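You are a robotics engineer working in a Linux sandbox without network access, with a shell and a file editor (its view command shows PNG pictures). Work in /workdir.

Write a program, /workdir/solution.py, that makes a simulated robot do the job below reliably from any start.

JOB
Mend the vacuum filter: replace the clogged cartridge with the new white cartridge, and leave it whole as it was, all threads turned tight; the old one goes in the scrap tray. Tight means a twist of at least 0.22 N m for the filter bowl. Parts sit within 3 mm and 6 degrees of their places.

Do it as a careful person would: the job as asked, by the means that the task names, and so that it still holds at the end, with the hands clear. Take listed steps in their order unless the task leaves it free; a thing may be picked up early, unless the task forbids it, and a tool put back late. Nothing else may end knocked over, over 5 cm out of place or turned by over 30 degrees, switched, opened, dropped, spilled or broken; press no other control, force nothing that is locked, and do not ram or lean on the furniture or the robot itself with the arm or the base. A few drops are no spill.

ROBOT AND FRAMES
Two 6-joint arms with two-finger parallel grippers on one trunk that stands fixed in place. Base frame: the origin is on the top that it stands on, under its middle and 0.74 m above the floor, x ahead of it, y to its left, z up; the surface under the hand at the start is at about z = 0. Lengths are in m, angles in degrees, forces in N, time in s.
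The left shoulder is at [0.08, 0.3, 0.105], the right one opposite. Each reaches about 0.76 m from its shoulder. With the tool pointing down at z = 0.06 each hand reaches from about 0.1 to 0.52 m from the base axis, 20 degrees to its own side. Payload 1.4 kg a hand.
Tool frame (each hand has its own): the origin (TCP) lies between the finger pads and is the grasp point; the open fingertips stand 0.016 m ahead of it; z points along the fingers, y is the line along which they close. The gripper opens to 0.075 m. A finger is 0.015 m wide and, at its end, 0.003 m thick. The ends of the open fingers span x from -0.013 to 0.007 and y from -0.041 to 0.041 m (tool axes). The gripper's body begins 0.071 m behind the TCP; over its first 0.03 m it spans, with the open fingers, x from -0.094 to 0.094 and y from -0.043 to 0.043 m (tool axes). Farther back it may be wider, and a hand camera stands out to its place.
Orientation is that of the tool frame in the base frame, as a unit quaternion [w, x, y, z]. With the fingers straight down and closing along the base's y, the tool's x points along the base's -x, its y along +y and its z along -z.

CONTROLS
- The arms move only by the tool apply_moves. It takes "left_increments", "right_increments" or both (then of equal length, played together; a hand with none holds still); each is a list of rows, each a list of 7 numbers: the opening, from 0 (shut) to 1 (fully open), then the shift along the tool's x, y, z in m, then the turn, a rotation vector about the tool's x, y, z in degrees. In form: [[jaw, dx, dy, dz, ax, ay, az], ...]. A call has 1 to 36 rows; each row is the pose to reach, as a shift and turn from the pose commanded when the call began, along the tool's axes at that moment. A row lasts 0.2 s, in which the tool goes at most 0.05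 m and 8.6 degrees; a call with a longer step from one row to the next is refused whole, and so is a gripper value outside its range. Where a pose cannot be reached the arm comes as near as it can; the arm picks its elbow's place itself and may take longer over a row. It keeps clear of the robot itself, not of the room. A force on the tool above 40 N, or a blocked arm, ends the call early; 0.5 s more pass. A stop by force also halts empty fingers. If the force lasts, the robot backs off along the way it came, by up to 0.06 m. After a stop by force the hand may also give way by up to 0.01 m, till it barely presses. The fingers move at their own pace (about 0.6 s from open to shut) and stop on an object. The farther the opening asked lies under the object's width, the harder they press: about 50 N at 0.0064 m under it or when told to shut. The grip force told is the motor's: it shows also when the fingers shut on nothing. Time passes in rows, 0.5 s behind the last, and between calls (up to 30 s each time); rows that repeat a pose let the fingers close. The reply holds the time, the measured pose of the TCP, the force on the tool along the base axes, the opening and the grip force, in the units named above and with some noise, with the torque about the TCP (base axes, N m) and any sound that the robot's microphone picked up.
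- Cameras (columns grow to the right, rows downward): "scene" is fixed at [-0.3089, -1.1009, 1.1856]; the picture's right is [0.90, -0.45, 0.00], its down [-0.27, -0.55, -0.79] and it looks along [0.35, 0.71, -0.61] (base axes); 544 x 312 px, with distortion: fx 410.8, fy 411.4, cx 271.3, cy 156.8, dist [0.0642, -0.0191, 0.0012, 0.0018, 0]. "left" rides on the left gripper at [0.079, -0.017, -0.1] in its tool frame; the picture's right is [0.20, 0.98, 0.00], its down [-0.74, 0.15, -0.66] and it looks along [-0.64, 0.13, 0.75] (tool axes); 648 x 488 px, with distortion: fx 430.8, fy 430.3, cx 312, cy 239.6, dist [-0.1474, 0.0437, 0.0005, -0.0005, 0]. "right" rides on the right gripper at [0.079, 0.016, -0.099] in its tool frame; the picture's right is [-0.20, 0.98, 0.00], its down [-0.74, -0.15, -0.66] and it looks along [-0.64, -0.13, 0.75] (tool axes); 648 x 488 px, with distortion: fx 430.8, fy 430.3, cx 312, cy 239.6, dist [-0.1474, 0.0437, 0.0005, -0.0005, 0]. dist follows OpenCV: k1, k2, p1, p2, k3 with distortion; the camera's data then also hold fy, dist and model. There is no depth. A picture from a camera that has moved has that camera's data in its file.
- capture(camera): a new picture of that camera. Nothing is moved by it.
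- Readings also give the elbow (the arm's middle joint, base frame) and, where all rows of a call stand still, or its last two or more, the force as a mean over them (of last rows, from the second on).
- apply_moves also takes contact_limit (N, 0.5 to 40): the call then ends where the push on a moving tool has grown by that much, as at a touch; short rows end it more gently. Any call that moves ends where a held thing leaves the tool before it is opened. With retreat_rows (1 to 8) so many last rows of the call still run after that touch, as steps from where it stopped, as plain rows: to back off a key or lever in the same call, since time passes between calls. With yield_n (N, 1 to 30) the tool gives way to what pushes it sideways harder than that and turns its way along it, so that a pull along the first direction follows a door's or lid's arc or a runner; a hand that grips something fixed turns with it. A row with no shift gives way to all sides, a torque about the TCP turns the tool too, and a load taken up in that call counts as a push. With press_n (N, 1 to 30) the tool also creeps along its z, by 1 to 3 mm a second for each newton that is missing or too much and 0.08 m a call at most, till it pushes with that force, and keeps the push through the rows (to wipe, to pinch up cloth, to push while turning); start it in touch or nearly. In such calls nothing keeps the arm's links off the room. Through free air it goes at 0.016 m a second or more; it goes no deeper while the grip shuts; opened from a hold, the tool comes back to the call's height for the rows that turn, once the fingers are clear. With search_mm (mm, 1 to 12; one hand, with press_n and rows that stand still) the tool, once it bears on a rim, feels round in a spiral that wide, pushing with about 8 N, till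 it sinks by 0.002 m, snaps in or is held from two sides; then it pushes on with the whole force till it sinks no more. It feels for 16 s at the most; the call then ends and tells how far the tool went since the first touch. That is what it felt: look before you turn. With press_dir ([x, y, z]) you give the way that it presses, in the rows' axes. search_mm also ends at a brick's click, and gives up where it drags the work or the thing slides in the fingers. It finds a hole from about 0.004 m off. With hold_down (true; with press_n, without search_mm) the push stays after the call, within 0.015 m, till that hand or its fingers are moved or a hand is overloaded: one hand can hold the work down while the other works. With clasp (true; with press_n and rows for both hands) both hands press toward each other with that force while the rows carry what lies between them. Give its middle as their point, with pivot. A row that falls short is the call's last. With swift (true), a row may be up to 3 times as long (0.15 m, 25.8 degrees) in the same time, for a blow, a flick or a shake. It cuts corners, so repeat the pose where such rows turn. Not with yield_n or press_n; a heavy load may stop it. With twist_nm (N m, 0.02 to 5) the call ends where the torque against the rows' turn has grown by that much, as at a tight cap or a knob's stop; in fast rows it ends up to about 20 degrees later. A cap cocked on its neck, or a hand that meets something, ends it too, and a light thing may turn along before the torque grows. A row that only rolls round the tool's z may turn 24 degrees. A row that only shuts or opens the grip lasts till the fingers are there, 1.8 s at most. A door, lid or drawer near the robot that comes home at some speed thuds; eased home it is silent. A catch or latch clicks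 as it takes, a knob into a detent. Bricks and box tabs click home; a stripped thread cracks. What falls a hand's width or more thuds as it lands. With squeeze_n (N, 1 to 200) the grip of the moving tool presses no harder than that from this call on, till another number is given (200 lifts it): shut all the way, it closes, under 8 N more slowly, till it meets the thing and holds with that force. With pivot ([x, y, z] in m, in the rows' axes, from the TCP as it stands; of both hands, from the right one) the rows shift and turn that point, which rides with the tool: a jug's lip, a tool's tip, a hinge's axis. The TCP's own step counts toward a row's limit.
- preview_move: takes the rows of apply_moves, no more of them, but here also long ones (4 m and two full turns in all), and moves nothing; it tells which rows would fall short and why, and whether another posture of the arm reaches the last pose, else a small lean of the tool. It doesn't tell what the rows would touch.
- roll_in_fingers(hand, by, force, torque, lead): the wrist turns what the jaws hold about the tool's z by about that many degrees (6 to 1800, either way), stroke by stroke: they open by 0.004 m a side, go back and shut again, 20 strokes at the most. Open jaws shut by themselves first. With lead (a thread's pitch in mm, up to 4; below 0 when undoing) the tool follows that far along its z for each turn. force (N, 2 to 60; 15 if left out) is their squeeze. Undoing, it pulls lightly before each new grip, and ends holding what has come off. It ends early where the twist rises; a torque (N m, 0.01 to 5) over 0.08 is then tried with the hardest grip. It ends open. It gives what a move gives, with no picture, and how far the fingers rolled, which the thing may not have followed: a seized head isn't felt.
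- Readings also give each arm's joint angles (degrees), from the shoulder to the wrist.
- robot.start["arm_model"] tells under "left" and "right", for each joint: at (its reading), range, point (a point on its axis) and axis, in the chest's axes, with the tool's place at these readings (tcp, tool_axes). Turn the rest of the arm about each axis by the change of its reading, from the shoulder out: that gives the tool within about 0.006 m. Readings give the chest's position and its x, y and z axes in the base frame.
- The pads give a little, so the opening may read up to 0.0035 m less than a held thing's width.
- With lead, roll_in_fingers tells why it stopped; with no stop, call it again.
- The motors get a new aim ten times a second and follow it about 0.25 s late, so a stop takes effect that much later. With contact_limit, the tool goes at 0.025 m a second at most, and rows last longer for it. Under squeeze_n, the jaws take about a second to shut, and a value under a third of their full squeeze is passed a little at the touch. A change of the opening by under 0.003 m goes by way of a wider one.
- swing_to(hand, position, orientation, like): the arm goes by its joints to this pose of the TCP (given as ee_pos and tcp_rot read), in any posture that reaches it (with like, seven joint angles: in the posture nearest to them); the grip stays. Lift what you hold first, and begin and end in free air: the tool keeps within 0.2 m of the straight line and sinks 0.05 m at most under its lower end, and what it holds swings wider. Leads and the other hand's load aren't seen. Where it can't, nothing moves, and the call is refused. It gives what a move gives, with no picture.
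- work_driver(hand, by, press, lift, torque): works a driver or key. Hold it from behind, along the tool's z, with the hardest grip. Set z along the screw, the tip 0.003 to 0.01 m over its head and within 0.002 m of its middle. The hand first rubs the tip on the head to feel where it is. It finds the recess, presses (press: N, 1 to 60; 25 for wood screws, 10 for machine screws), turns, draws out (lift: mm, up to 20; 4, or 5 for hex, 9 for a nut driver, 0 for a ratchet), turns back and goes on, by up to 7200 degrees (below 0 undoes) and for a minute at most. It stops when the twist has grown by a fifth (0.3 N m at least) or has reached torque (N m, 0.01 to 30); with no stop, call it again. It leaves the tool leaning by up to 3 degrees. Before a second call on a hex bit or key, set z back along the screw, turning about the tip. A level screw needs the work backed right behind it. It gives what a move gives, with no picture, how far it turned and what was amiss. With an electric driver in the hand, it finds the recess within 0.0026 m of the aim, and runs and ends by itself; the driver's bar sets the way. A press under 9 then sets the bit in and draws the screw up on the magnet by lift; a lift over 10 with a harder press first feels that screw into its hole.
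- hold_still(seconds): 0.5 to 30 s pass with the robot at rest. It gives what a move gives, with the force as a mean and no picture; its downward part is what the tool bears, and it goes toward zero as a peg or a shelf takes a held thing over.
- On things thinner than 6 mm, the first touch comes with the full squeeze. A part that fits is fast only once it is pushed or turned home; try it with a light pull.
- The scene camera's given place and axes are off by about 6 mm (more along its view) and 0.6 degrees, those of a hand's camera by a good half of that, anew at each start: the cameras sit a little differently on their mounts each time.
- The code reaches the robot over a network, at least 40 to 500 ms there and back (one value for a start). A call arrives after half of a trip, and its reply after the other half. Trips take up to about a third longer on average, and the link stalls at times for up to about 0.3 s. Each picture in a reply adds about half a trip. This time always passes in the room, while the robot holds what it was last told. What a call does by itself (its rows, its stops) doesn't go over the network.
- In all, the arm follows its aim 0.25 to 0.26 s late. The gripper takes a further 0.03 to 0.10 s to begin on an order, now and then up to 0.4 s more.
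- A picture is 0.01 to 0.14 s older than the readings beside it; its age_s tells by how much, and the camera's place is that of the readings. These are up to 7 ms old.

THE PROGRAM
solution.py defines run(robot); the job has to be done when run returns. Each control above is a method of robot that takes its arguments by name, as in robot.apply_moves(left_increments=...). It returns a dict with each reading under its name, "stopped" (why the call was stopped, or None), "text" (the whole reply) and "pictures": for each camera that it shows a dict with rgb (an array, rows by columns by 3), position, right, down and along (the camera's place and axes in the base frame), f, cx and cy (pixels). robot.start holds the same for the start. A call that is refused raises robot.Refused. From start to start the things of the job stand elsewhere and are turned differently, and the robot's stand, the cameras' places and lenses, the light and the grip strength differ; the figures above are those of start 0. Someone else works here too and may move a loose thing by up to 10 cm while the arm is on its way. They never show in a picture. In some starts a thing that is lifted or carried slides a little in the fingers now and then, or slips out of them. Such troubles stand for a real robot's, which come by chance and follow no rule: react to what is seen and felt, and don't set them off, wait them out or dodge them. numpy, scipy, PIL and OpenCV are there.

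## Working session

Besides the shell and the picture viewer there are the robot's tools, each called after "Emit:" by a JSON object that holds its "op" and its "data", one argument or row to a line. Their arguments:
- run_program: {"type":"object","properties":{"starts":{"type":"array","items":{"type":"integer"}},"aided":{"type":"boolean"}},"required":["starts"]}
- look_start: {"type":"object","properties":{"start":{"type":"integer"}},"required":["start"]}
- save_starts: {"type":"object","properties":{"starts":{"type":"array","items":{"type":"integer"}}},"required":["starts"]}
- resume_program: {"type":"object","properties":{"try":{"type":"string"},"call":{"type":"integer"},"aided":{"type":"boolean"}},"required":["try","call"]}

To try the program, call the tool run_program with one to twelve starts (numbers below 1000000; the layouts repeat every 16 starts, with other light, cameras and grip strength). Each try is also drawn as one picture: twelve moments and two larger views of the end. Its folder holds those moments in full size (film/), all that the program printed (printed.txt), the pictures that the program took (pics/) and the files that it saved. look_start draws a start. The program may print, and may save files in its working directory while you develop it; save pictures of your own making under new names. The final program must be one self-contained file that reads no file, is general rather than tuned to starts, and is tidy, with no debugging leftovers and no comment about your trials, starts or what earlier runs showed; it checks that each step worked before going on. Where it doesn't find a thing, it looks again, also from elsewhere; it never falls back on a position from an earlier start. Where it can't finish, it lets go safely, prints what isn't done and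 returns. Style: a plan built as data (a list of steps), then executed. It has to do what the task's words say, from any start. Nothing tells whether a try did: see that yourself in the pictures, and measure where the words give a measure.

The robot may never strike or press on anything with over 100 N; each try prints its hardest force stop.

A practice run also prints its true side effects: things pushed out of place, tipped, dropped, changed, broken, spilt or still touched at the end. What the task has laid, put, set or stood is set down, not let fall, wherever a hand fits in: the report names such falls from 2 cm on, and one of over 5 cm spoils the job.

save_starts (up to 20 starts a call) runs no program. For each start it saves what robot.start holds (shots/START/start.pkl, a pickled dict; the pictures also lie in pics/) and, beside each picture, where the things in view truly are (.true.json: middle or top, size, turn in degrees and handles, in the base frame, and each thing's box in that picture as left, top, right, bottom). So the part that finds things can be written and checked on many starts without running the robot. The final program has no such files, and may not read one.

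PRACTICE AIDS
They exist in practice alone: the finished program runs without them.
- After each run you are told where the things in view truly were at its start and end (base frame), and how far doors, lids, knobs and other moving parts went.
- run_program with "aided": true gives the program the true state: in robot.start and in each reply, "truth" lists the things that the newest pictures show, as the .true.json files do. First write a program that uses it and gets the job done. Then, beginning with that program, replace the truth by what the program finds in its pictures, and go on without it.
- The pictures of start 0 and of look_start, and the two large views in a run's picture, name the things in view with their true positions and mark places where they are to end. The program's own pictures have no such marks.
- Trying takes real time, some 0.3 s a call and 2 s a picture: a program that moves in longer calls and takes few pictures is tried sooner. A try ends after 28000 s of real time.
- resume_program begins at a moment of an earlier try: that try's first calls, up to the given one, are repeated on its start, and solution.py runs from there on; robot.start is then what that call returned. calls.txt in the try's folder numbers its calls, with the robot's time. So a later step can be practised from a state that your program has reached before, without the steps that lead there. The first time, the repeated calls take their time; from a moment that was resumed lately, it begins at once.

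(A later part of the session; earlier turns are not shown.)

View /workdir/pics/z1.png

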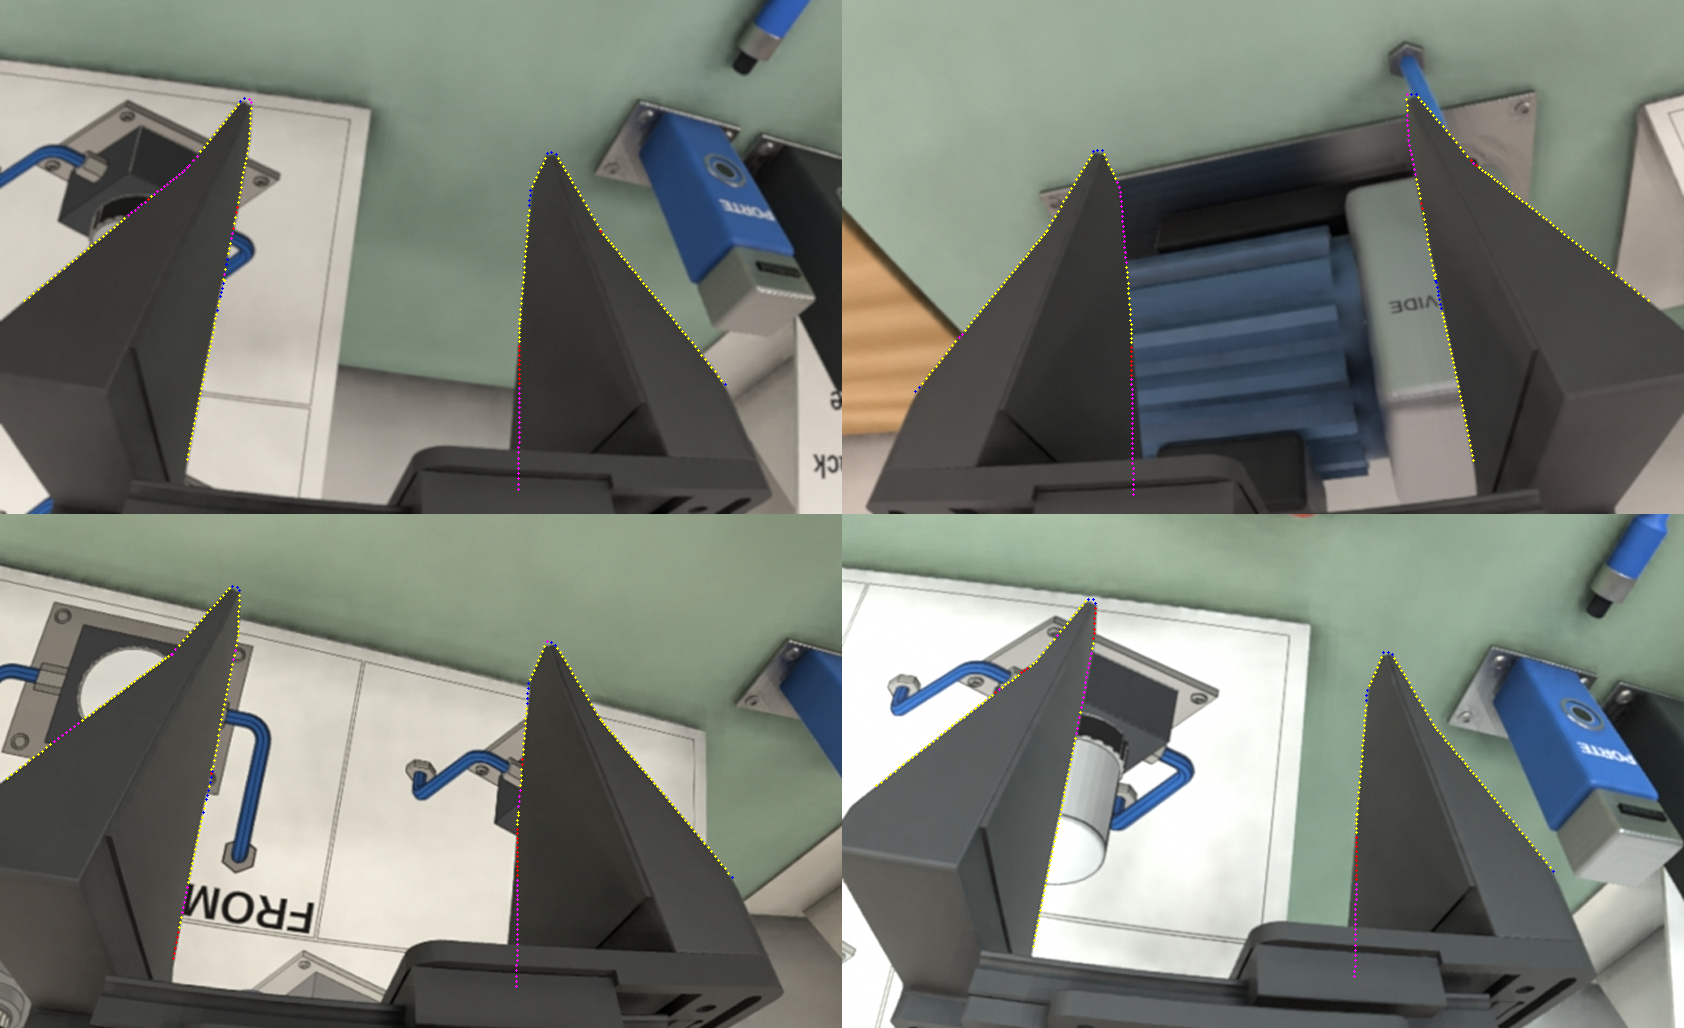

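```bash
cd /workdir; ls; ls src dev runs; cat src/00_head.py src/10_shapes.py
```

```text
dev
pics
runs
shots
solution.py
src
start0
dev:
ba.py
ba2.py
base0.py
cam.py
fing.py
kin.py
lib.py
mont.py
vis0.py

runs:
002_start1
003_start3
004_start3
005_start3
006_start3
007_start3

src:
00_head.py
10_shapes.py
20_vision.py
"""Mend the vacuum filter: bowl off, clogged cartridge into the scrap tray, white cartridge on, bowl back and tight.

Lengths are in metres and angles in radians unless a name says otherwise. A pose is a 4 x 4 matrix. The arm's
readings are some degrees and millimetres off, so every grasp and every fit is guided by the hand's camera, in whose
pictures the outlines of the parts are matched to models of their shape.
"""
from collections import namedtuple

import cv2
import numpy as np
from numpy.linalg import inv, norm
from scipy.spatial.transform import Rotation

DEG = np.pi / 180
UP = np.array([0.0, 0.0, 1.0])
DOWN = np.diag([-1.0, 1.0, -1.0])


class Trouble(Exception):
    """A step did not work out; it may be tried again."""


# ------------------------------------------------------------------------------------------------------- geometry

def turn(vector):
    return Rotation.from_rotvec(vector).as_matrix()


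def turn_of(matrix):
    return Rotation.from_matrix(matrix[:3, :3]).as_rotvec()


def pose(rotation=np.eye(3), position=(0.0, 0.0, 0.0)):
    result = np.eye(4)
    result[:3, :3], result[:3, 3] = rotation, position
    return result


def carried(frame, points):
    return np.asarray(points) @ frame[:3, :3].T + frame[:3, 3]


def unit(vector):
    return vector / max(norm(vector), 1e-12)


def swing(source, target):
    """The shortest turn, as a vector, that takes one direction into another."""
    axis = np.cross(source, target)
    return unit(axis) * np.arctan2(norm(axis), np.dot(source, target))


def tilt_of(frame):
    return norm(swing(frame[:3, 2], UP))


def wrapped(angle):
    return (angle + np.pi) % (2 * np.pi) - np.pi


def circle(radius, z, count=48):
    angles = np.arange(count) * 2 * np.pi / count
    return np.c_[radius * np.cos(angles), radius * np.sin(angles), np.full(count, z)]


def cylinder(radius, low, high, count=48):
    return np.vstack([circle(radius, low, count), circle(radius, high, count)])


def tube(start, end, radius):
    along = np.subtract(end, start)
    return cylinder(radius, 0, norm(along), 20) @ turn(swing(UP, unit(along + 1e-9))).T + start


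def rounded(half_x, half_y, corner):
    """A box's corners, each replaced by the given points."""
    return np.vstack([corner + [i * half_x, j * half_y, 0] for i in (-1, 1) for j in (-1, 1)])


# --------------------------------------------------------------------------------------------------------- shapes

# A part is convex. Its outline is sought by cues: (colour channel, the step in it from inside to outside).
# `seen` tells where: "clear" of the shape's other parts, "all" round, or on the "near" side of a disc.
Part = namedtuple("Part", "corners cues seen", defaults=((), "clear"))
# Probes are points that show a certain colour class wherever the shape is seen from.
Shape = namedtuple("Shape", "parts probes radius height")

ON_BENCH = (("green", 0.2),)
DARK = (("light", 0.05),)

SEAT_Z = 0.052
SPIGOT_Z = 0.072
BOWL_Z = 0.040
TRAY_FLOOR_Z = 0.004
PITCH = 0.002


def head_shape():
    """The filter's head: plate, block, boss and the two hoses, which run along its x."""
    dome = np.vstack([circle(0.0045 * np.cos(a), 0.036 + 0.0045 * np.sin(a), 16) for a in np.linspace(0, 1.5, 5)])
    parts = [Part(rounded(0.0418, 0.0548, np.array([[0, 0, 0.0045]])), ON_BENCH),
             Part(rounded(0.0287, 0.0314, np.vstack([dome, circle(0.0045, 0.005, 16)])), ON_BENCH),
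             Part(cylinder(0.024, BOWL_Z, SEAT_Z)), Part(cylinder(0.007, SEAT_Z, SPIGOT_Z, 12))]
    hose, sine, cosine = [], np.sin(np.linspace(0, np.pi / 2, 4)), np.cos(np.linspace(0, np.pi / 2, 4))
    for side in (-1, 1):
        path = np.vstack([[0, 0.049, 0.0226],
                          np.c_[0.0102 * (1 - cosine), 0.0617 + 0.0102 * sine, np.full(4, 0.0226)],
                          np.c_[0.0603 + 0.0102 * sine, np.full(4, 0.0719), 0.0124 + 0.0102 * cosine],
                          [0.0705, 0.0719, 0.005]]) * [1, side, 1]
        parts += [Part(tube(a, b, 0.00363), (("blue", -0.2),)) for a, b in zip(path, path[1:])]
        parts += [Part(tube([0, side * 0.036, 0.0226], [0, side * 0.05, 0.0226], 0.009)),
                  Part(cylinder(0.008, 0, 0.005, 12) + [0.0705, side * 0.0719, 0])]
        hose += list(np.linspace(path[3], path[6], 7))
    block = np.vstack([rounded(0.025, 0.028, np.array([[0, 0, 0.012], [0, 0, 0.035]])), circle(0.015, 0.02, 6)])
    return Shape(parts, [("blue", np.array(hose)), ("grey", block), ("bench", circle(0.092, 0.0, 14))], 0.1, SPIGOT_Z)


def cartridge_shape(colour):
    radius, height = 0.0179, 0.048
    parts = [Part(cylinder(radius, 0.0005, 0.003), DARK), Part(cylinder(radius, height - 0.003, height), DARK, "all"),
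             Part(cylinder(radius - 0.001, 0.003, height - 0.003), ON_BENCH)]
    around = np.vstack([circle(0.026, z, 10) for z in (0.0, height)])
    body = np.vstack([circle(0.01, z, 4) for z in (0.008, 0.016, 0.024)])
    return Shape(parts, [("dark", circle(0.012, height, 8)), (colour, body), ("bench", around)], radius, height)


def bowl_shape():
    radius, height = 0.0265, 0.068
    parts = [Part(cylinder(radius, 0.0005, 0.012), DARK, "all"),
             Part(circle(0.025, 0.012), (("light", -0.04),), "near"),
             Part(circle(0.025, height), (("light", -0.02),), "near"),
             Part(cylinder(0.025, 0.012, height), (("green", 0.1), ("light", -0.04)))]
    around = np.vstack([circle(0.036, z, 10) for z in (0.0, height)])
    probes = [("dark", circle(0.025, 0.006, 12)), ("haze", circle(0.015, height, 8)), ("bench", around)]
    return Shape(parts, probes, radius, height)


def tray_shape():
    corner = np.vstack([circle(0.0082, z, 24) for z in (0.003, 0.0342)])
    floor = np.vstack([rounded(w, w, np.array([[0, 0, 0.02]])) for w in (0.015, 0.035, 0.047)])
    return Shape([Part(rounded(0.0465, 0.0465, corner), (("red", -0.15),))],
                 [("red", floor), ("bench", circle(0.088, 0.018, 12))], 0.075, 0.035)


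def finger_parts(opening):
    """The two fingers in the tool frame."""
    tip = np.array([[0.007, 0, 0.016], [0.007, 0.002, 0.016], [-0.008, 0, 0.016], [-0.008, 0.002, 0.016]])
    knee = np.array([[0.007, 0, -0.010], [0.007, 0.008, -0.010], [-0.022, 0, -0.010]])
    root = np.array([[0.007, 0, -0.05], [0.007, 0.021, -0.05], [-0.044, 0, -0.05]])
    return [Part((np.vstack(corners) + [0, opening / 2, 0]) * [1, side, 1], DARK)
            for side in (-1, 1) for corners in ((tip, knee), (knee, root))]


HEAD, BOWL, TRAY = head_shape(), bowl_shape(), tray_shape()
WHITE, CLOGGED = cartridge_shape("pale"), cartridge_shape("brown")
```

```bash
cd /workdir; cat src/20_vision.py; cat dev/lib.py dev/kin.py dev/base0.py dev/mont.py
```

```text
# --------------------------------------------------------------------------------------------------------- vision

Match = namedtuple("Match", "pose share count")


def ramp(values, low, high):
    return np.clip((values - low) / (high - low), 0, 1).astype(np.float32)


def camera_pose(shot):
    left, _, right = np.linalg.svd(np.array([shot["right"], shot["down"], shot["along"]], float).T)
    return pose(left @ right, shot["position"])


class Picture:
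    """A picture, its colours weighed against the green of the bench, and where its camera is taken to be."""

    def __init__(self, shot, camera):
        self.camera = camera
        self.focus = np.array([shot["f"], shot.get("fy", shot["f"])], float)
        self.middle = np.array([shot["cx"], shot["cy"]], float)
        self.distortion = np.array(shot.get("dist", np.zeros(5)), float)
        rgb = cv2.GaussianBlur(np.asarray(shot["rgb"], np.float32), (0, 0), 0.7) + 4
        red, green, blue = cv2.split(np.log(cv2.GaussianBlur(rgb, (0, 0), 0.8)))
        hue, warmth = green - (red + blue) / 2, red - blue
        bench = (hue > 0.08) & (hue < 0.3) & (abs(warmth) < 0.4) & (rgb[..., 1] > 60)
        if bench.sum() < 200:
            raise Trouble("the bench is not in the picture")
        hue, warmth = hue / np.median(hue[bench]), warmth - np.median(warmth[bench])
        red, green, blue = cv2.split(rgb / np.median(rgb[bench], axis=0) * np.float32([0.96, 1.08, 0.96]))
        light = (red + green + blue) / 3
        plain = ramp(abs(warmth), 0.45, 0.25)
        grey = plain * ramp(hue, 0.65, 0.4) * ramp(hue, -1.5, -0.8)
        near = np.ones((5, 5), np.uint8)
        self.maps = {"light": light, "green": (green - (red + blue) / 2) / 0.12,
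                     "blue": (blue - red) / 0.8, "red": (red - green) / 0.7}
        self.classes = {"bench": plain * ramp(hue, 0.6, 0.8) * ramp(light, 0.3, 0.45),
                        "grey": grey,
                        "haze": plain * ramp(hue, 0.85, 0.7) * ramp(light, 0.55, 0.7),
                        "dark": plain * ramp(light, 0.75, 0.55),
                        "pale": cv2.dilate(grey * ramp(light, 0.6, 0.85), near),
                        "blue": cv2.dilate(ramp(warmth, -0.4, -0.7), near),
                        "red": ramp(warmth, 0.4, 0.7) * ramp(hue, -0.8, -1.6),
                        "brown": cv2.dilate(ramp(warmth, 0.4, 0.7) * ramp(hue, -0.5, 0.2), near)}
        self.hidden = np.zeros_like(light)

    def project(self, points):
        """Pixels of points that are given in the camera's frame."""
        flat = points[..., :2] / np.maximum(points[..., 2:], 1e-3)
        x, y = flat[..., :1], flat[..., 1:]
        k1, k2, p1, p2, k3 = self.distortion
        r2 = np.minimum(x * x + y * y, 1.5)
        skew = np.concatenate([2 * p1 * x * y + p2 * 2 * x * x + p2 * r2, 2 * p2 * x * y + p1 * 2 * y * y + p1 * r2], -1)
        return (flat * (1 + r2 * (k1 + r2 * (k2 + r2 * k3))) + np.clip(skew, -0.1, 0.1)) * self.focus + self.middle

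    def pixels(self, points):
        return self.project(carried(inv(self.camera), points))

    @staticmethod
    def read(image, pixels):
        """The image's values at these pixels, NaN outside it."""
        flat = np.clip(pixels, -1e4, 1e4).reshape(-1, 2).astype(np.float32)
        rows = np.resize(flat, (len(flat) // 1000 + 1, 1000, 2))
        values = cv2.remap(image, rows, None, cv2.INTER_LINEAR, borderMode=cv2.BORDER_CONSTANT, borderValue=np.nan)
        return values.ravel()[:len(flat)].reshape(pixels.shape[:-1])

    def share(self, colour, points):
        """How much of a colour class shows at these points (base frame); NaN where they are out of sight."""
        pixels = self.pixels(points)
        return np.where(self.read(self.hidden, pixels) < 0.5, self.read(self.classes[colour], pixels), np.nan)

    def outline(self, view, corners):
        """Points along a convex part's outline, their pixels and the outward normals there."""
        inside = carried(view, corners)
        flat = inside[:, :2] / np.maximum(inside[:, 2:], 1e-3) * self.focus
        hull = cv2.convexHull(flat.astype(np.float32), returnPoints=False)[:, 0]
        hull = np.r_[hull, hull[0]]
        length = np.r_[0, np.cumsum(norm(np.diff(flat[hull], axis=0), axis=1))]
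        count = int(np.clip(length[-1] / 4, 16, 300))
        at = (np.arange(count) + 0.5) * length[-1] / count
        points = np.column_stack([np.interp(at, length, column) for column in corners[hull].T])
        pixels = self.project(carried(view, points))
        along = np.roll(pixels, -1, axis=0) - np.roll(pixels, 1, axis=0)
        return points, pixels, along[:, ::-1] * [1, -1] / np.maximum(norm(along, axis=1, keepdims=True), 1e-9)

    def cover(self, view, parts, margin=0):
        """A mask of where the parts show."""
        mask = np.zeros(self.hidden.shape, np.uint8)
        for part in parts:
            pixels = np.clip(self.outline(view, part.corners)[1], -3000, 3000)
            cv2.fillPoly(mask, [np.round(pixels * 8).astype(np.int32)], 1, shift=3)
        return cv2.dilate(mask, np.ones((2 * margin + 1,) * 2, np.uint8)).astype(np.float32)

    def nearest_edges(self, pixels, normals, cues, reach):
        """How far out along each normal the cues' edge lies; NaN where there is none."""
        at = np.arange(-reach - 1.5, reach + 1.6, 0.5)
        sideways = normals[:, ::-1] * [1.2, -1.2]
        grid = (pixels[:, None] + normals[:, None] * at[:, None])[None] + np.array([-1, 0, 1])[:, None, None, None] \
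            * sideways[None, :, None]
        strength = 0
        for channel, step in cues:
            profile = self.read(self.maps[channel], grid).mean(axis=0)
            strength = np.maximum(strength, np.nan_to_num(profile[:, 4:] - profile[:, :-4]) / step)
        at, before, peak, after = at[3:-3], strength[:, :-2], strength[:, 1:-1], strength[:, 2:]
        merit = np.sqrt(peak) * (peak > 1) * (peak >= before) * (peak >= after) / (1 + (at / reach) ** 2)
        best = np.arange(len(pixels)), merit.argmax(axis=1)
        shift = 0.25 * (before[best] - after[best]) / np.minimum(before[best] - 2 * peak[best] + after[best], -1e-6)
        return np.where(merit[best] > 0, at[best[1]] + shift, np.nan)

    def edge_points(self, view, parts, reach, masked):
        """Outline points that should be in sight, with their pixels, normals and distances to the picture's edges."""
        cover = self.cover(view, parts)
        rows = []
        for part in (part for part in parts if part.cues):
            points, pixels, normals = self.outline(view, part.corners)
            keep = self.read(self.hidden * masked, pixels + 3 * normals) + self.read(self.hidden * masked, pixels) < 0.1
            if part.seen == "clear":
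                keep &= self.read(cover, pixels + 2 * normals) + self.read(cover, pixels + 4 * normals) < 0.4
            elif part.seen == "near":
                keep &= ((self.project(carried(view, points - 0.002 * UP)) - pixels) * normals).sum(axis=1) > 0.3
            points, pixels, normals = points[keep], pixels[keep], normals[keep]
            rows.append((points, pixels, normals, self.nearest_edges(pixels, normals, part.cues, reach)))
        return [np.concatenate(column) for column in zip(*rows)]

    def fit(self, parts, guess, doubt, reach=12, masked=True):
        """Move a shape from its guessed pose (base frame) till its outline lies on the picture's edges.

        `doubt` holds how far the guess may be off: three shifts and three turns, along the shape's own axes.
        """
        start, change = inv(self.camera) @ guess, np.zeros(6)

        def view_at(values):
            return start @ pose(turn(values[3:]), values[:3])

        for reach in np.maximum(reach * np.array([1, 0.8, 0.55, 0.35, 0.25, 0.15, 0.1, 0.1]), 2.5).round():
            points, pixels, normals, offsets = self.edge_points(view_at(change), parts, reach, masked)
            found = np.isfinite(offsets)
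            if found.sum() < 12:
                return Match(guess, 0.0, 0)
            points, normals, edges = points[found], normals[found], (pixels + normals * offsets[:, None])[found]

            def misses(values):
                return ((self.project(carried(view_at(values), points)) - edges) * normals).sum(axis=1)

            for scale in (0.5 * reach, 0.3 * reach, 0.2 * reach):
                miss = misses(change)
                slopes = np.column_stack([(misses(change + step) - miss) / 1e-5 for step in np.eye(6) * 1e-5])
                weights = 1 / (1 + (miss / scale) ** 2) / (3 * scale) ** 2
                change -= np.linalg.solve(slopes.T * weights @ slopes + np.diag(1 / np.square(doubt)),
                                          slopes.T * weights @ miss + change / np.square(doubt))
        good = int((abs(misses(change)) < 1.2).sum())
        return Match(self.camera @ view_at(change), good / len(found), good)

    def likeness(self, shape, frames, places):
        """How well the colours at a shape's probes agree with it, for one pose shifted to each of many places."""
        score = 1.0
        for colour, probes in shape.probes:
            shown = self.share(colour, places[:, None] + carried(frames, probes))
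            score = score * (0.05 + np.nansum(shown, axis=1) / (0.5 * len(probes) + 0.5 * np.isfinite(shown).sum(axis=1)))
        return score ** (1 / len(shape.probes))

    def candidates(self, shape, attitudes, near=None, within=1.0, most=4):
        """The likeliest poses of a shape that rests on the bench in one of the given attitudes."""
        x, y = np.meshgrid(np.arange(0.0, 0.62, 0.004), np.arange(-0.6, 0.7, 0.004))
        places = np.c_[x.ravel(), y.ravel(), np.zeros(x.size)]
        if near is not None:
            places = places[norm(places[:, :2] - near[:2], axis=1) < within]
        places = places[self.share("bench", places + UP * min(shape.radius, 0.02)) < 0.7]
        if not len(places):
            return []
        scores = np.array([self.likeness(shape, attitude, places) for attitude in attitudes])
        found = []
        while len(found) < most and scores.max() > 0.3:
            which, where = np.unravel_index(scores.argmax(), scores.shape)
            found.append(pose(position=places[where]) @ attitudes[which])
            scores[:, norm(places - places[where], axis=1) < 0.02] = 0
        return found


import glob,json,sys,pickle,os,time,warnings
for _f in sorted(glob.glob('/workdir/src/[0-2]*.py')): exec(compile(open(_f).read(),_f,'exec'))
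np.set_printoptions(precision=2,suppress=True,linewidth=200)
def shot(f):
    d=json.load(open(f.replace('.png','.json'))); d['rgb']=cv2.imread(f)[...,::-1].copy(); return d
def load(f):
    d=shot(f); p=Picture(d,camera_pose(d)); p.rgb=d['rgb']; return p
def nominal(side):
    s=1 if side=='left' else -1
    al=unit(np.array([-0.6433,0.1333*s,0.7539])); rt=unit(np.array([0.2029*s,0.9792,0])); rt=unit(rt-al*(rt@al))
    return pose(np.array([rt,np.cross(al,rt),al]).T,[0.079,-0.0164*s,-0.0998])
def draw(p,items,k=2,reach=3):
    im=cv2.resize(p.rgb[...,::-1],None,fx=k,fy=k,interpolation=cv2.INTER_CUBIC)
    for parts,T,masked in items:
        P,uv,n,d=p.edge_points(inv(p.camera)@T,parts,reach,masked)
        for q,v in zip(uv,d): cv2.circle(im,tuple(np.round(q*k+(k-1)/2).astype(int)),max(1,int(k*.8)),(255,0,255) if np.isnan(v) else (0,255,255) if abs(v)<.7 else (0,0,255) if v>0 else (255,0,0),-1)
    return im
import numpy as np, pickle
from scipy.spatial.transform import Rotation as Rot
from scipy.optimize import least_squares
class Model:
    def __init__(s,m,chest=(0,0,0.1049)):
        s.at=np.array(m['at']); s.rng=np.array(m['range']); s.pt=np.array(m['point'])+chest; s.ax=np.array(m['axis'])
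        s.tcp=np.array(m['tcp'])+chest; s.R=np.array(m['tool_axes']).T
        s.R=Rot.from_matrix(s.R).as_matrix()
        s.idx=[0,1,3,4,5,6]
    def fk(s,q):
        R=np.eye(3); t=np.zeros(3)
        for i in s.idx:
            a=s.ax[i]/np.linalg.norm(s.ax[i])
            Ri=Rot.from_rotvec(a*np.radians(q[i]-s.at[i])).as_matrix()
            ti=s.pt[i]-Ri@s.pt[i]
            t=R@ti+t; R=R@Ri
        return R@s.tcp+t, R@s.R
    def ik(s,p,R,q0=None):
        q0=s.at.copy() if q0 is None else np.array(q0,float)
        def f(x):
            q=q0.copy(); q[s.idx]=x
            pp,RR=s.fk(q)
            return np.r_[(pp-p)*1000,np.degrees(Rot.from_matrix(RR@R.T).as_rotvec())]
        lo,hi=s.rng[s.idx].T
        r=least_squares(f,np.clip(q0[s.idx],lo+.1,hi-.1),bounds=(lo,hi))
        q=q0.copy(); q[s.idx]=r.x
        return q,np.linalg.norm(r.fun)
def down(yaw,pitch=0):
    return Rot.from_euler('z',yaw,degrees=True).as_matrix()@Rot.from_euler('y',-pitch,degrees=True).as_matrix()@np.diag([-1.,1,-1])
if __name__=='__main__':
    d=pickle.load(open('shots/0/start.pkl','rb'))
    M=Model(d['arm_model']['left'])
    for z in [0.03,0.06,0.1,0.15,0.18,0.2,0.22,0.25,0.3]:
        row=[]
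        for r in [0.1,0.15,0.2,0.25,0.3,0.35,0.4,0.45,0.48,0.5,0.52,0.55]:
            q,e=M.ik(np.array([0.06+r,0.3,z]),down(0))
            row.append(f'{r}:'+(f'{q[4]:.0f}' if e<0.5 else f'x{e:.0f}'))
        print(z,' '.join(row))
import numpy as np, pickle, cv2, os, sys, time
from scipy.spatial.transform import Rotation as Rot
def down(yaw,pitch=0):
    return Rot.from_euler('z',yaw,degrees=True).as_matrix()@Rot.from_euler('y',-pitch,degrees=True).as_matrix()@np.diag([-1.,1,-1])
class H:
    def __init__(s,robot,side):
        s.robot=robot; s.side=side; s.r=robot.start; s.jaw=1.0; s.log=[]
    def pose(s):
        q=s.r[s.side+'_tcp_rot']
        return np.array(s.r[s.side+'_ee_pos']),Rot.from_quat([q[1],q[2],q[3],q[0]]).as_matrix()
    def show(s,tag=''):
        p,R=s.pose(); r=s.r; k=s.side
        print(tag,'t',r['time'],'p',p,'z',np.round(R[:,2],3),'yaw %.1f'%np.degrees(np.arctan2(-R[1,0],-R[0,0])),'F',r[k+'_wrist_force'],'T',r[k+'_torque'],'w',r[k+'_grip_width'],r[k+'_grasp_force'],'q',r[k+'_joint angles'],'stop',r['stopped'])
    def rel(s,d,rv=(0,0,0),step=0.03,astep=7,hold=0,**kw):
        d=np.array(d,float); rv=np.array(rv,float)
        n=int(max(1,np.ceil(np.linalg.norm(d)/step),np.ceil(np.linalg.norm(rv)/astep)))
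        rows=[[s.jaw,*(d*(i+1)/n),*(rv*(i+1)/n)] for i in range(n)]
        rows+= [rows[-1]]*hold
        s.r=s.robot.apply_moves(**{s.side+'_increments':[[float(v) for v in r] for r in rows]},**kw)
        return s.r
    def go(s,p,R,it=1,**kw):
        for i in range(it):
            p0,R0=s.pose()
            s.rel(R0.T@(np.array(p)-p0),np.degrees(Rot.from_matrix(R0.T@R).as_rotvec()),**kw)
        return s.r
    def grip(s,j,**kw):
        s.jaw=j; return s.rel((0,0,0),**kw)
    def pic(s,cam=None):
        r=s.robot.capture(camera=cam or s.side)
        s.log.append(r)
        return r
def extra(r):
    print('   |',[l for l in r['text'].split('\n') if not l.startswith(('right','chest','left_','time'))])
def tr(r):
    print('   T',[(x['name'][:7],x['centre'],x['yaw'],x['tilt']) for x in r.get('truth',[]) if 'cartr' in x['name'] or 'bowl' in x['name']])
import sys,cv2,numpy as np,glob,os
out=sys.argv[1]; cols=int(sys.argv[2]); sc=float(sys.argv[3]); fs=sys.argv[4:]
ims=[]
for f in fs:
    im=cv2.imread(f)
    h,w=im.shape[:2]; k=min(648/w,488/h)*sc
    im=cv2.resize(im,None,fx=k,fy=k,interpolation=cv2.INTER_AREA if k<1 else cv2.INTER_CUBIC)
    c=np.zeros((int(488*sc)+1,int(648*sc)+1,3),np.uint8); c[:im.shape[0],:im.shape[1]]=im
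    lab=f.replace('runs/','').replace('/pics','').replace('.png','')
    cv2.putText(c,lab,(4,14),0,0.45,(0,0,0),3); cv2.putText(c,lab,(4,14),0,0.45,(0,255,255),1); ims.append(c)
while len(ims)%cols: ims.append(np.zeros_like(ims[0]))
cv2.imwrite(out,np.vstack([np.hstack(ims[i:i+cols]) for i in range(0,len(ims),cols)]))
```

```bash
cd /workdir; python dev/mont.py /tmp/m.png 3 0.8 runs/007_start3/pics/106_left.png runs/007_start3/pics/127_left.png runs/007_start3/pics/130_left.png runs/007_start3/pics/162_left.png runs/007_start3/pics/165_left.png runs/003_start3/pics/034_left.png 2>&1; ls runs/007_start3/pics | grep png | tr '\n' ' '; ls runs/003_start3/pics | grep png | tr '\n' ' '; cat shots/3/pics/000_left.true.json | head -c 2500; cat solution.py | head -60
```

```text
106_left.png 109_left.png 111_left.png 114_left.png 116_left.png 118_left.png 121_left.png 123_left.png 125_left.png 127_left.png 130_left.png 134_left.png 137_left.png 139_left.png 149_left.png 152_left.png 154_left.png 156_left.png 158_left.png 162_left.png 165_left.png 168_left.png 171_left.png 175_left.png 178_left.png 182_left.png 185_left.png 188_left.png 191_left.png 195_left.png 198_left.png 199_scene.png 000_left.png 000_right.png 000_scene.png 004_left.png 008_left.png 012_left.png 016_left.png 019_left.png 023_left.png 026_left.png 030_left.png 034_left.png 037_left.png 038_scene.png {"time_s": 0.0, "things": [{"name": "white cartridge", "centre": [0.308, 0.053, 0.024], "size": [0.036, 0.036, 0.048], "yaw": -168.0, "tilt": 0, "foot_top_z": [0.0, 0.048]}, {"name": "filter bowl", "centre": [0.32, 0.2, 0.074], "size": [0.054, 0.053, 0.068], "yaw": -90.0, "tilt": 0, "foot_top_z": [0.04, 0.108]}, {"name": "clogged cartridge", "centre": [0.32, 0.2, 0.076], "size": [0.036, 0.036, 0.048], "yaw": -90.0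, "tilt": 0, "foot_top_z": [0.052, 0.1]}, {"name": "scrap tray", "top": [0.26, 0.352, 0.004], "size": [0.1, 0.1], "yaw": -111.0}, {"name": "leaflet", "centre": [0.584, 0.296, 0.133], "size": [0.42, 0.193, 0.265], "yaw": -94.0, "tilt": 0, "foot_top_z": [0.0, 0.265], "box": [-36, 117, 546, 503]}, {"name": "scrap tray", "centre": [0.26, 0.352, 0.018], "size": [0.11, 0.11, 0.035], "yaw": -111.0, "tilt": 0, "foot_top_z": [0.0, 0.035], "box": [525, -24, 549, -18]}, {"name": "red cap", "centre": [0.31, 0.495, 0.008], "size": [0.019, 0.019, 0.016], "yaw": -180.0, "tilt": 0, "foot_top_z": [0.0, 0.016]}, {"name": "suction cup pack", "centre": [0.18, -0.16, 0.018], "size": [0.075, 0.046, 0.036], "yaw": -80.0, "tilt": 0, "foot_top_z": [0.0, 0.036]}, {"name": "blue plug", "centre": [0.37, 0.554, 0.008], "size": [0.016, 0.016, 0.057], "yaw": -90.0, "tilt": 90, "foot_top_z": [0.0, 0.016]}, {"name": "blue lead", "centre": [0.254, 0.598, 0.003], "corners": [[0.192, 0.572, 0.002], [0.344, 0.554, 0.008], [0.344, 0.642, 0.008], [0.189, 0.626, 0.002]], "top_z": 0.008}, {"name": "blue plug", "centre": [0.37, 0.642, 0.008], "size": [0.016, 0.016, 0.057], "yaw": -90.0, "tilt": 90, "foot_top_z": [0.0, 0.016]}, {"name": "black plug", "centre": [0.37, 0.69, 0.008], "size": [0.016, 0.016, 0.057], "yaw": -90.0, "tilt": 90, "foot_top_z": [0.0, 0.016]}]}import numpy as np, pickle, cv2, os, sys, time
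from scipy.spatial.transform import Rotation as Rot
def down(yaw,pitch=0):
    return Rot.from_euler('z',yaw,degrees=True).as_matrix()@Rot.from_euler('y',-pitch,degrees=True).as_matrix()@np.diag([-1.,1,-1])
class H:
    def __init__(s,robot,side):
        s.robot=robot; s.side=side; s.r=robot.start; s.jaw=1.0; s.log=[]
    def pose(s):
        q=s.r[s.side+'_tcp_rot']
        return np.array(s.r[s.side+'_ee_pos']),Rot.from_quat([q[1],q[2],q[3],q[0]]).as_matrix()
    def show(s,tag=''):
        p,R=s.pose(); r=s.r; k=s.side
        print(tag,'t',r['time'],'p',p,'z',np.round(R[:,2],3),'yaw %.1f'%np.degrees(np.arctan2(-R[1,0],-R[0,0])),'F',r[k+'_wrist_force'],'T',r[k+'_torque'],'w',r[k+'_grip_width'],r[k+'_grasp_force'],'q',r[k+'_joint angles'],'stop',r['stopped'])
    def rel(s,d,rv=(0,0,0),step=0.03,astep=7,hold=0,**kw):
        d=np.array(d,float); rv=np.array(rv,float)
        n=int(max(1,np.ceil(np.linalg.norm(d)/step),np.ceil(np.linalg.norm(rv)/astep)))
        rows=[[s.jaw,*(d*(i+1)/n),*(rv*(i+1)/n)] for i in range(n)]
        rows+= [rows[-1]]*hold
        s.r=s.robot.apply_moves(**{s.side+'_increments':[[float(v) for v in r] for r in rows]},**kw)
        return s.r
    def go(s,p,R,it=1,**kw):
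        for i in range(it):
            p0,R0=s.pose()
            s.rel(R0.T@(np.array(p)-p0),np.degrees(Rot.from_matrix(R0.T@R).as_rotvec()),**kw)
        return s.r
    def grip(s,j,**kw):
        s.jaw=j; return s.rel((0,0,0),**kw)
    def pic(s,cam=None):
        r=s.robot.capture(camera=cam or s.side)
        s.log.append(r)
        return r
def extra(r):
    print('   |',[l for l in r['text'].split('\n') if not l.startswith(('right','chest','left_','time'))])
def tr(r):
    print('   T',[(x['name'][:7],x['centre'],x['yaw'],x['tilt']) for x in r.get('truth',[]) if 'cartr' in x['name'] or 'bowl' in x['name']])
def run(robot):
    h=H(robot,'left')
    f=np.array([0.32,0.2])
    h.jaw=0.0
    h.rel((0,0,0))
    h.rel((0,0,-0.02),step=0.005); h.show('up'); tr(h.pic())
    h.rel((0,0,-0.02),step=0.005); h.show('up'); tr(h.pic())
    h.rel((0,0,-0.028),step=0.005); h.show('up'); tr(h.pic())
    h.go([0.2,0.15,0.165],down(-20),step=0.015); h.show(); tr(h.pic())
    h.go([0.2,0.15,0.06],down(-20),step=0.015); h.show(); tr(h.pic())
    h.rel((0,0,0.03),step=0.003,contact_limit=5); h.show('set'); extra(h.r); tr(h.pic())
    h.grip(1.0); h.show('open'); tr(h.pic())
    h.rel((0,0,-0.05)); tr(h.pic())
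    h.go([0.17,0.15,0.15],down(-20)); h.show(); tr(h.pic())
    h.go([0.27,0.2,0.15],down(0),it=2); h.show(); tr(h.pic())
    h.go([f[0]+0.001,f[1]+0.002,0.13],down(-20),it=2); h.show(); tr(h.pic())
    h.go([f[0]+0.001,f[1]+0.002,0.085],down(-20),it=2); h.show(); tr(h.pic())
    h.grip(0.0,squeeze_n=25); h.show('grip'); tr(h.pic())
    for i in range(8):
        h.rel((0,0,-0.003),hold=2); h.show('pull')
    tr(h.pic())
    h.rel((0,0,-0.02)); h.show(); tr(h.pic())
    h.go([0.26,0.352,0.13],down(10),step=0.02); h.show(); tr(h.pic())
    h.go([0.26,0.352,0.05],down(10),step=0.02); h.show(); tr(h.pic())
    h.rel((0,0,0.03),step=0.003,contact_limit=5); h.show('set'); extra(h.r); tr(h.pic())
```

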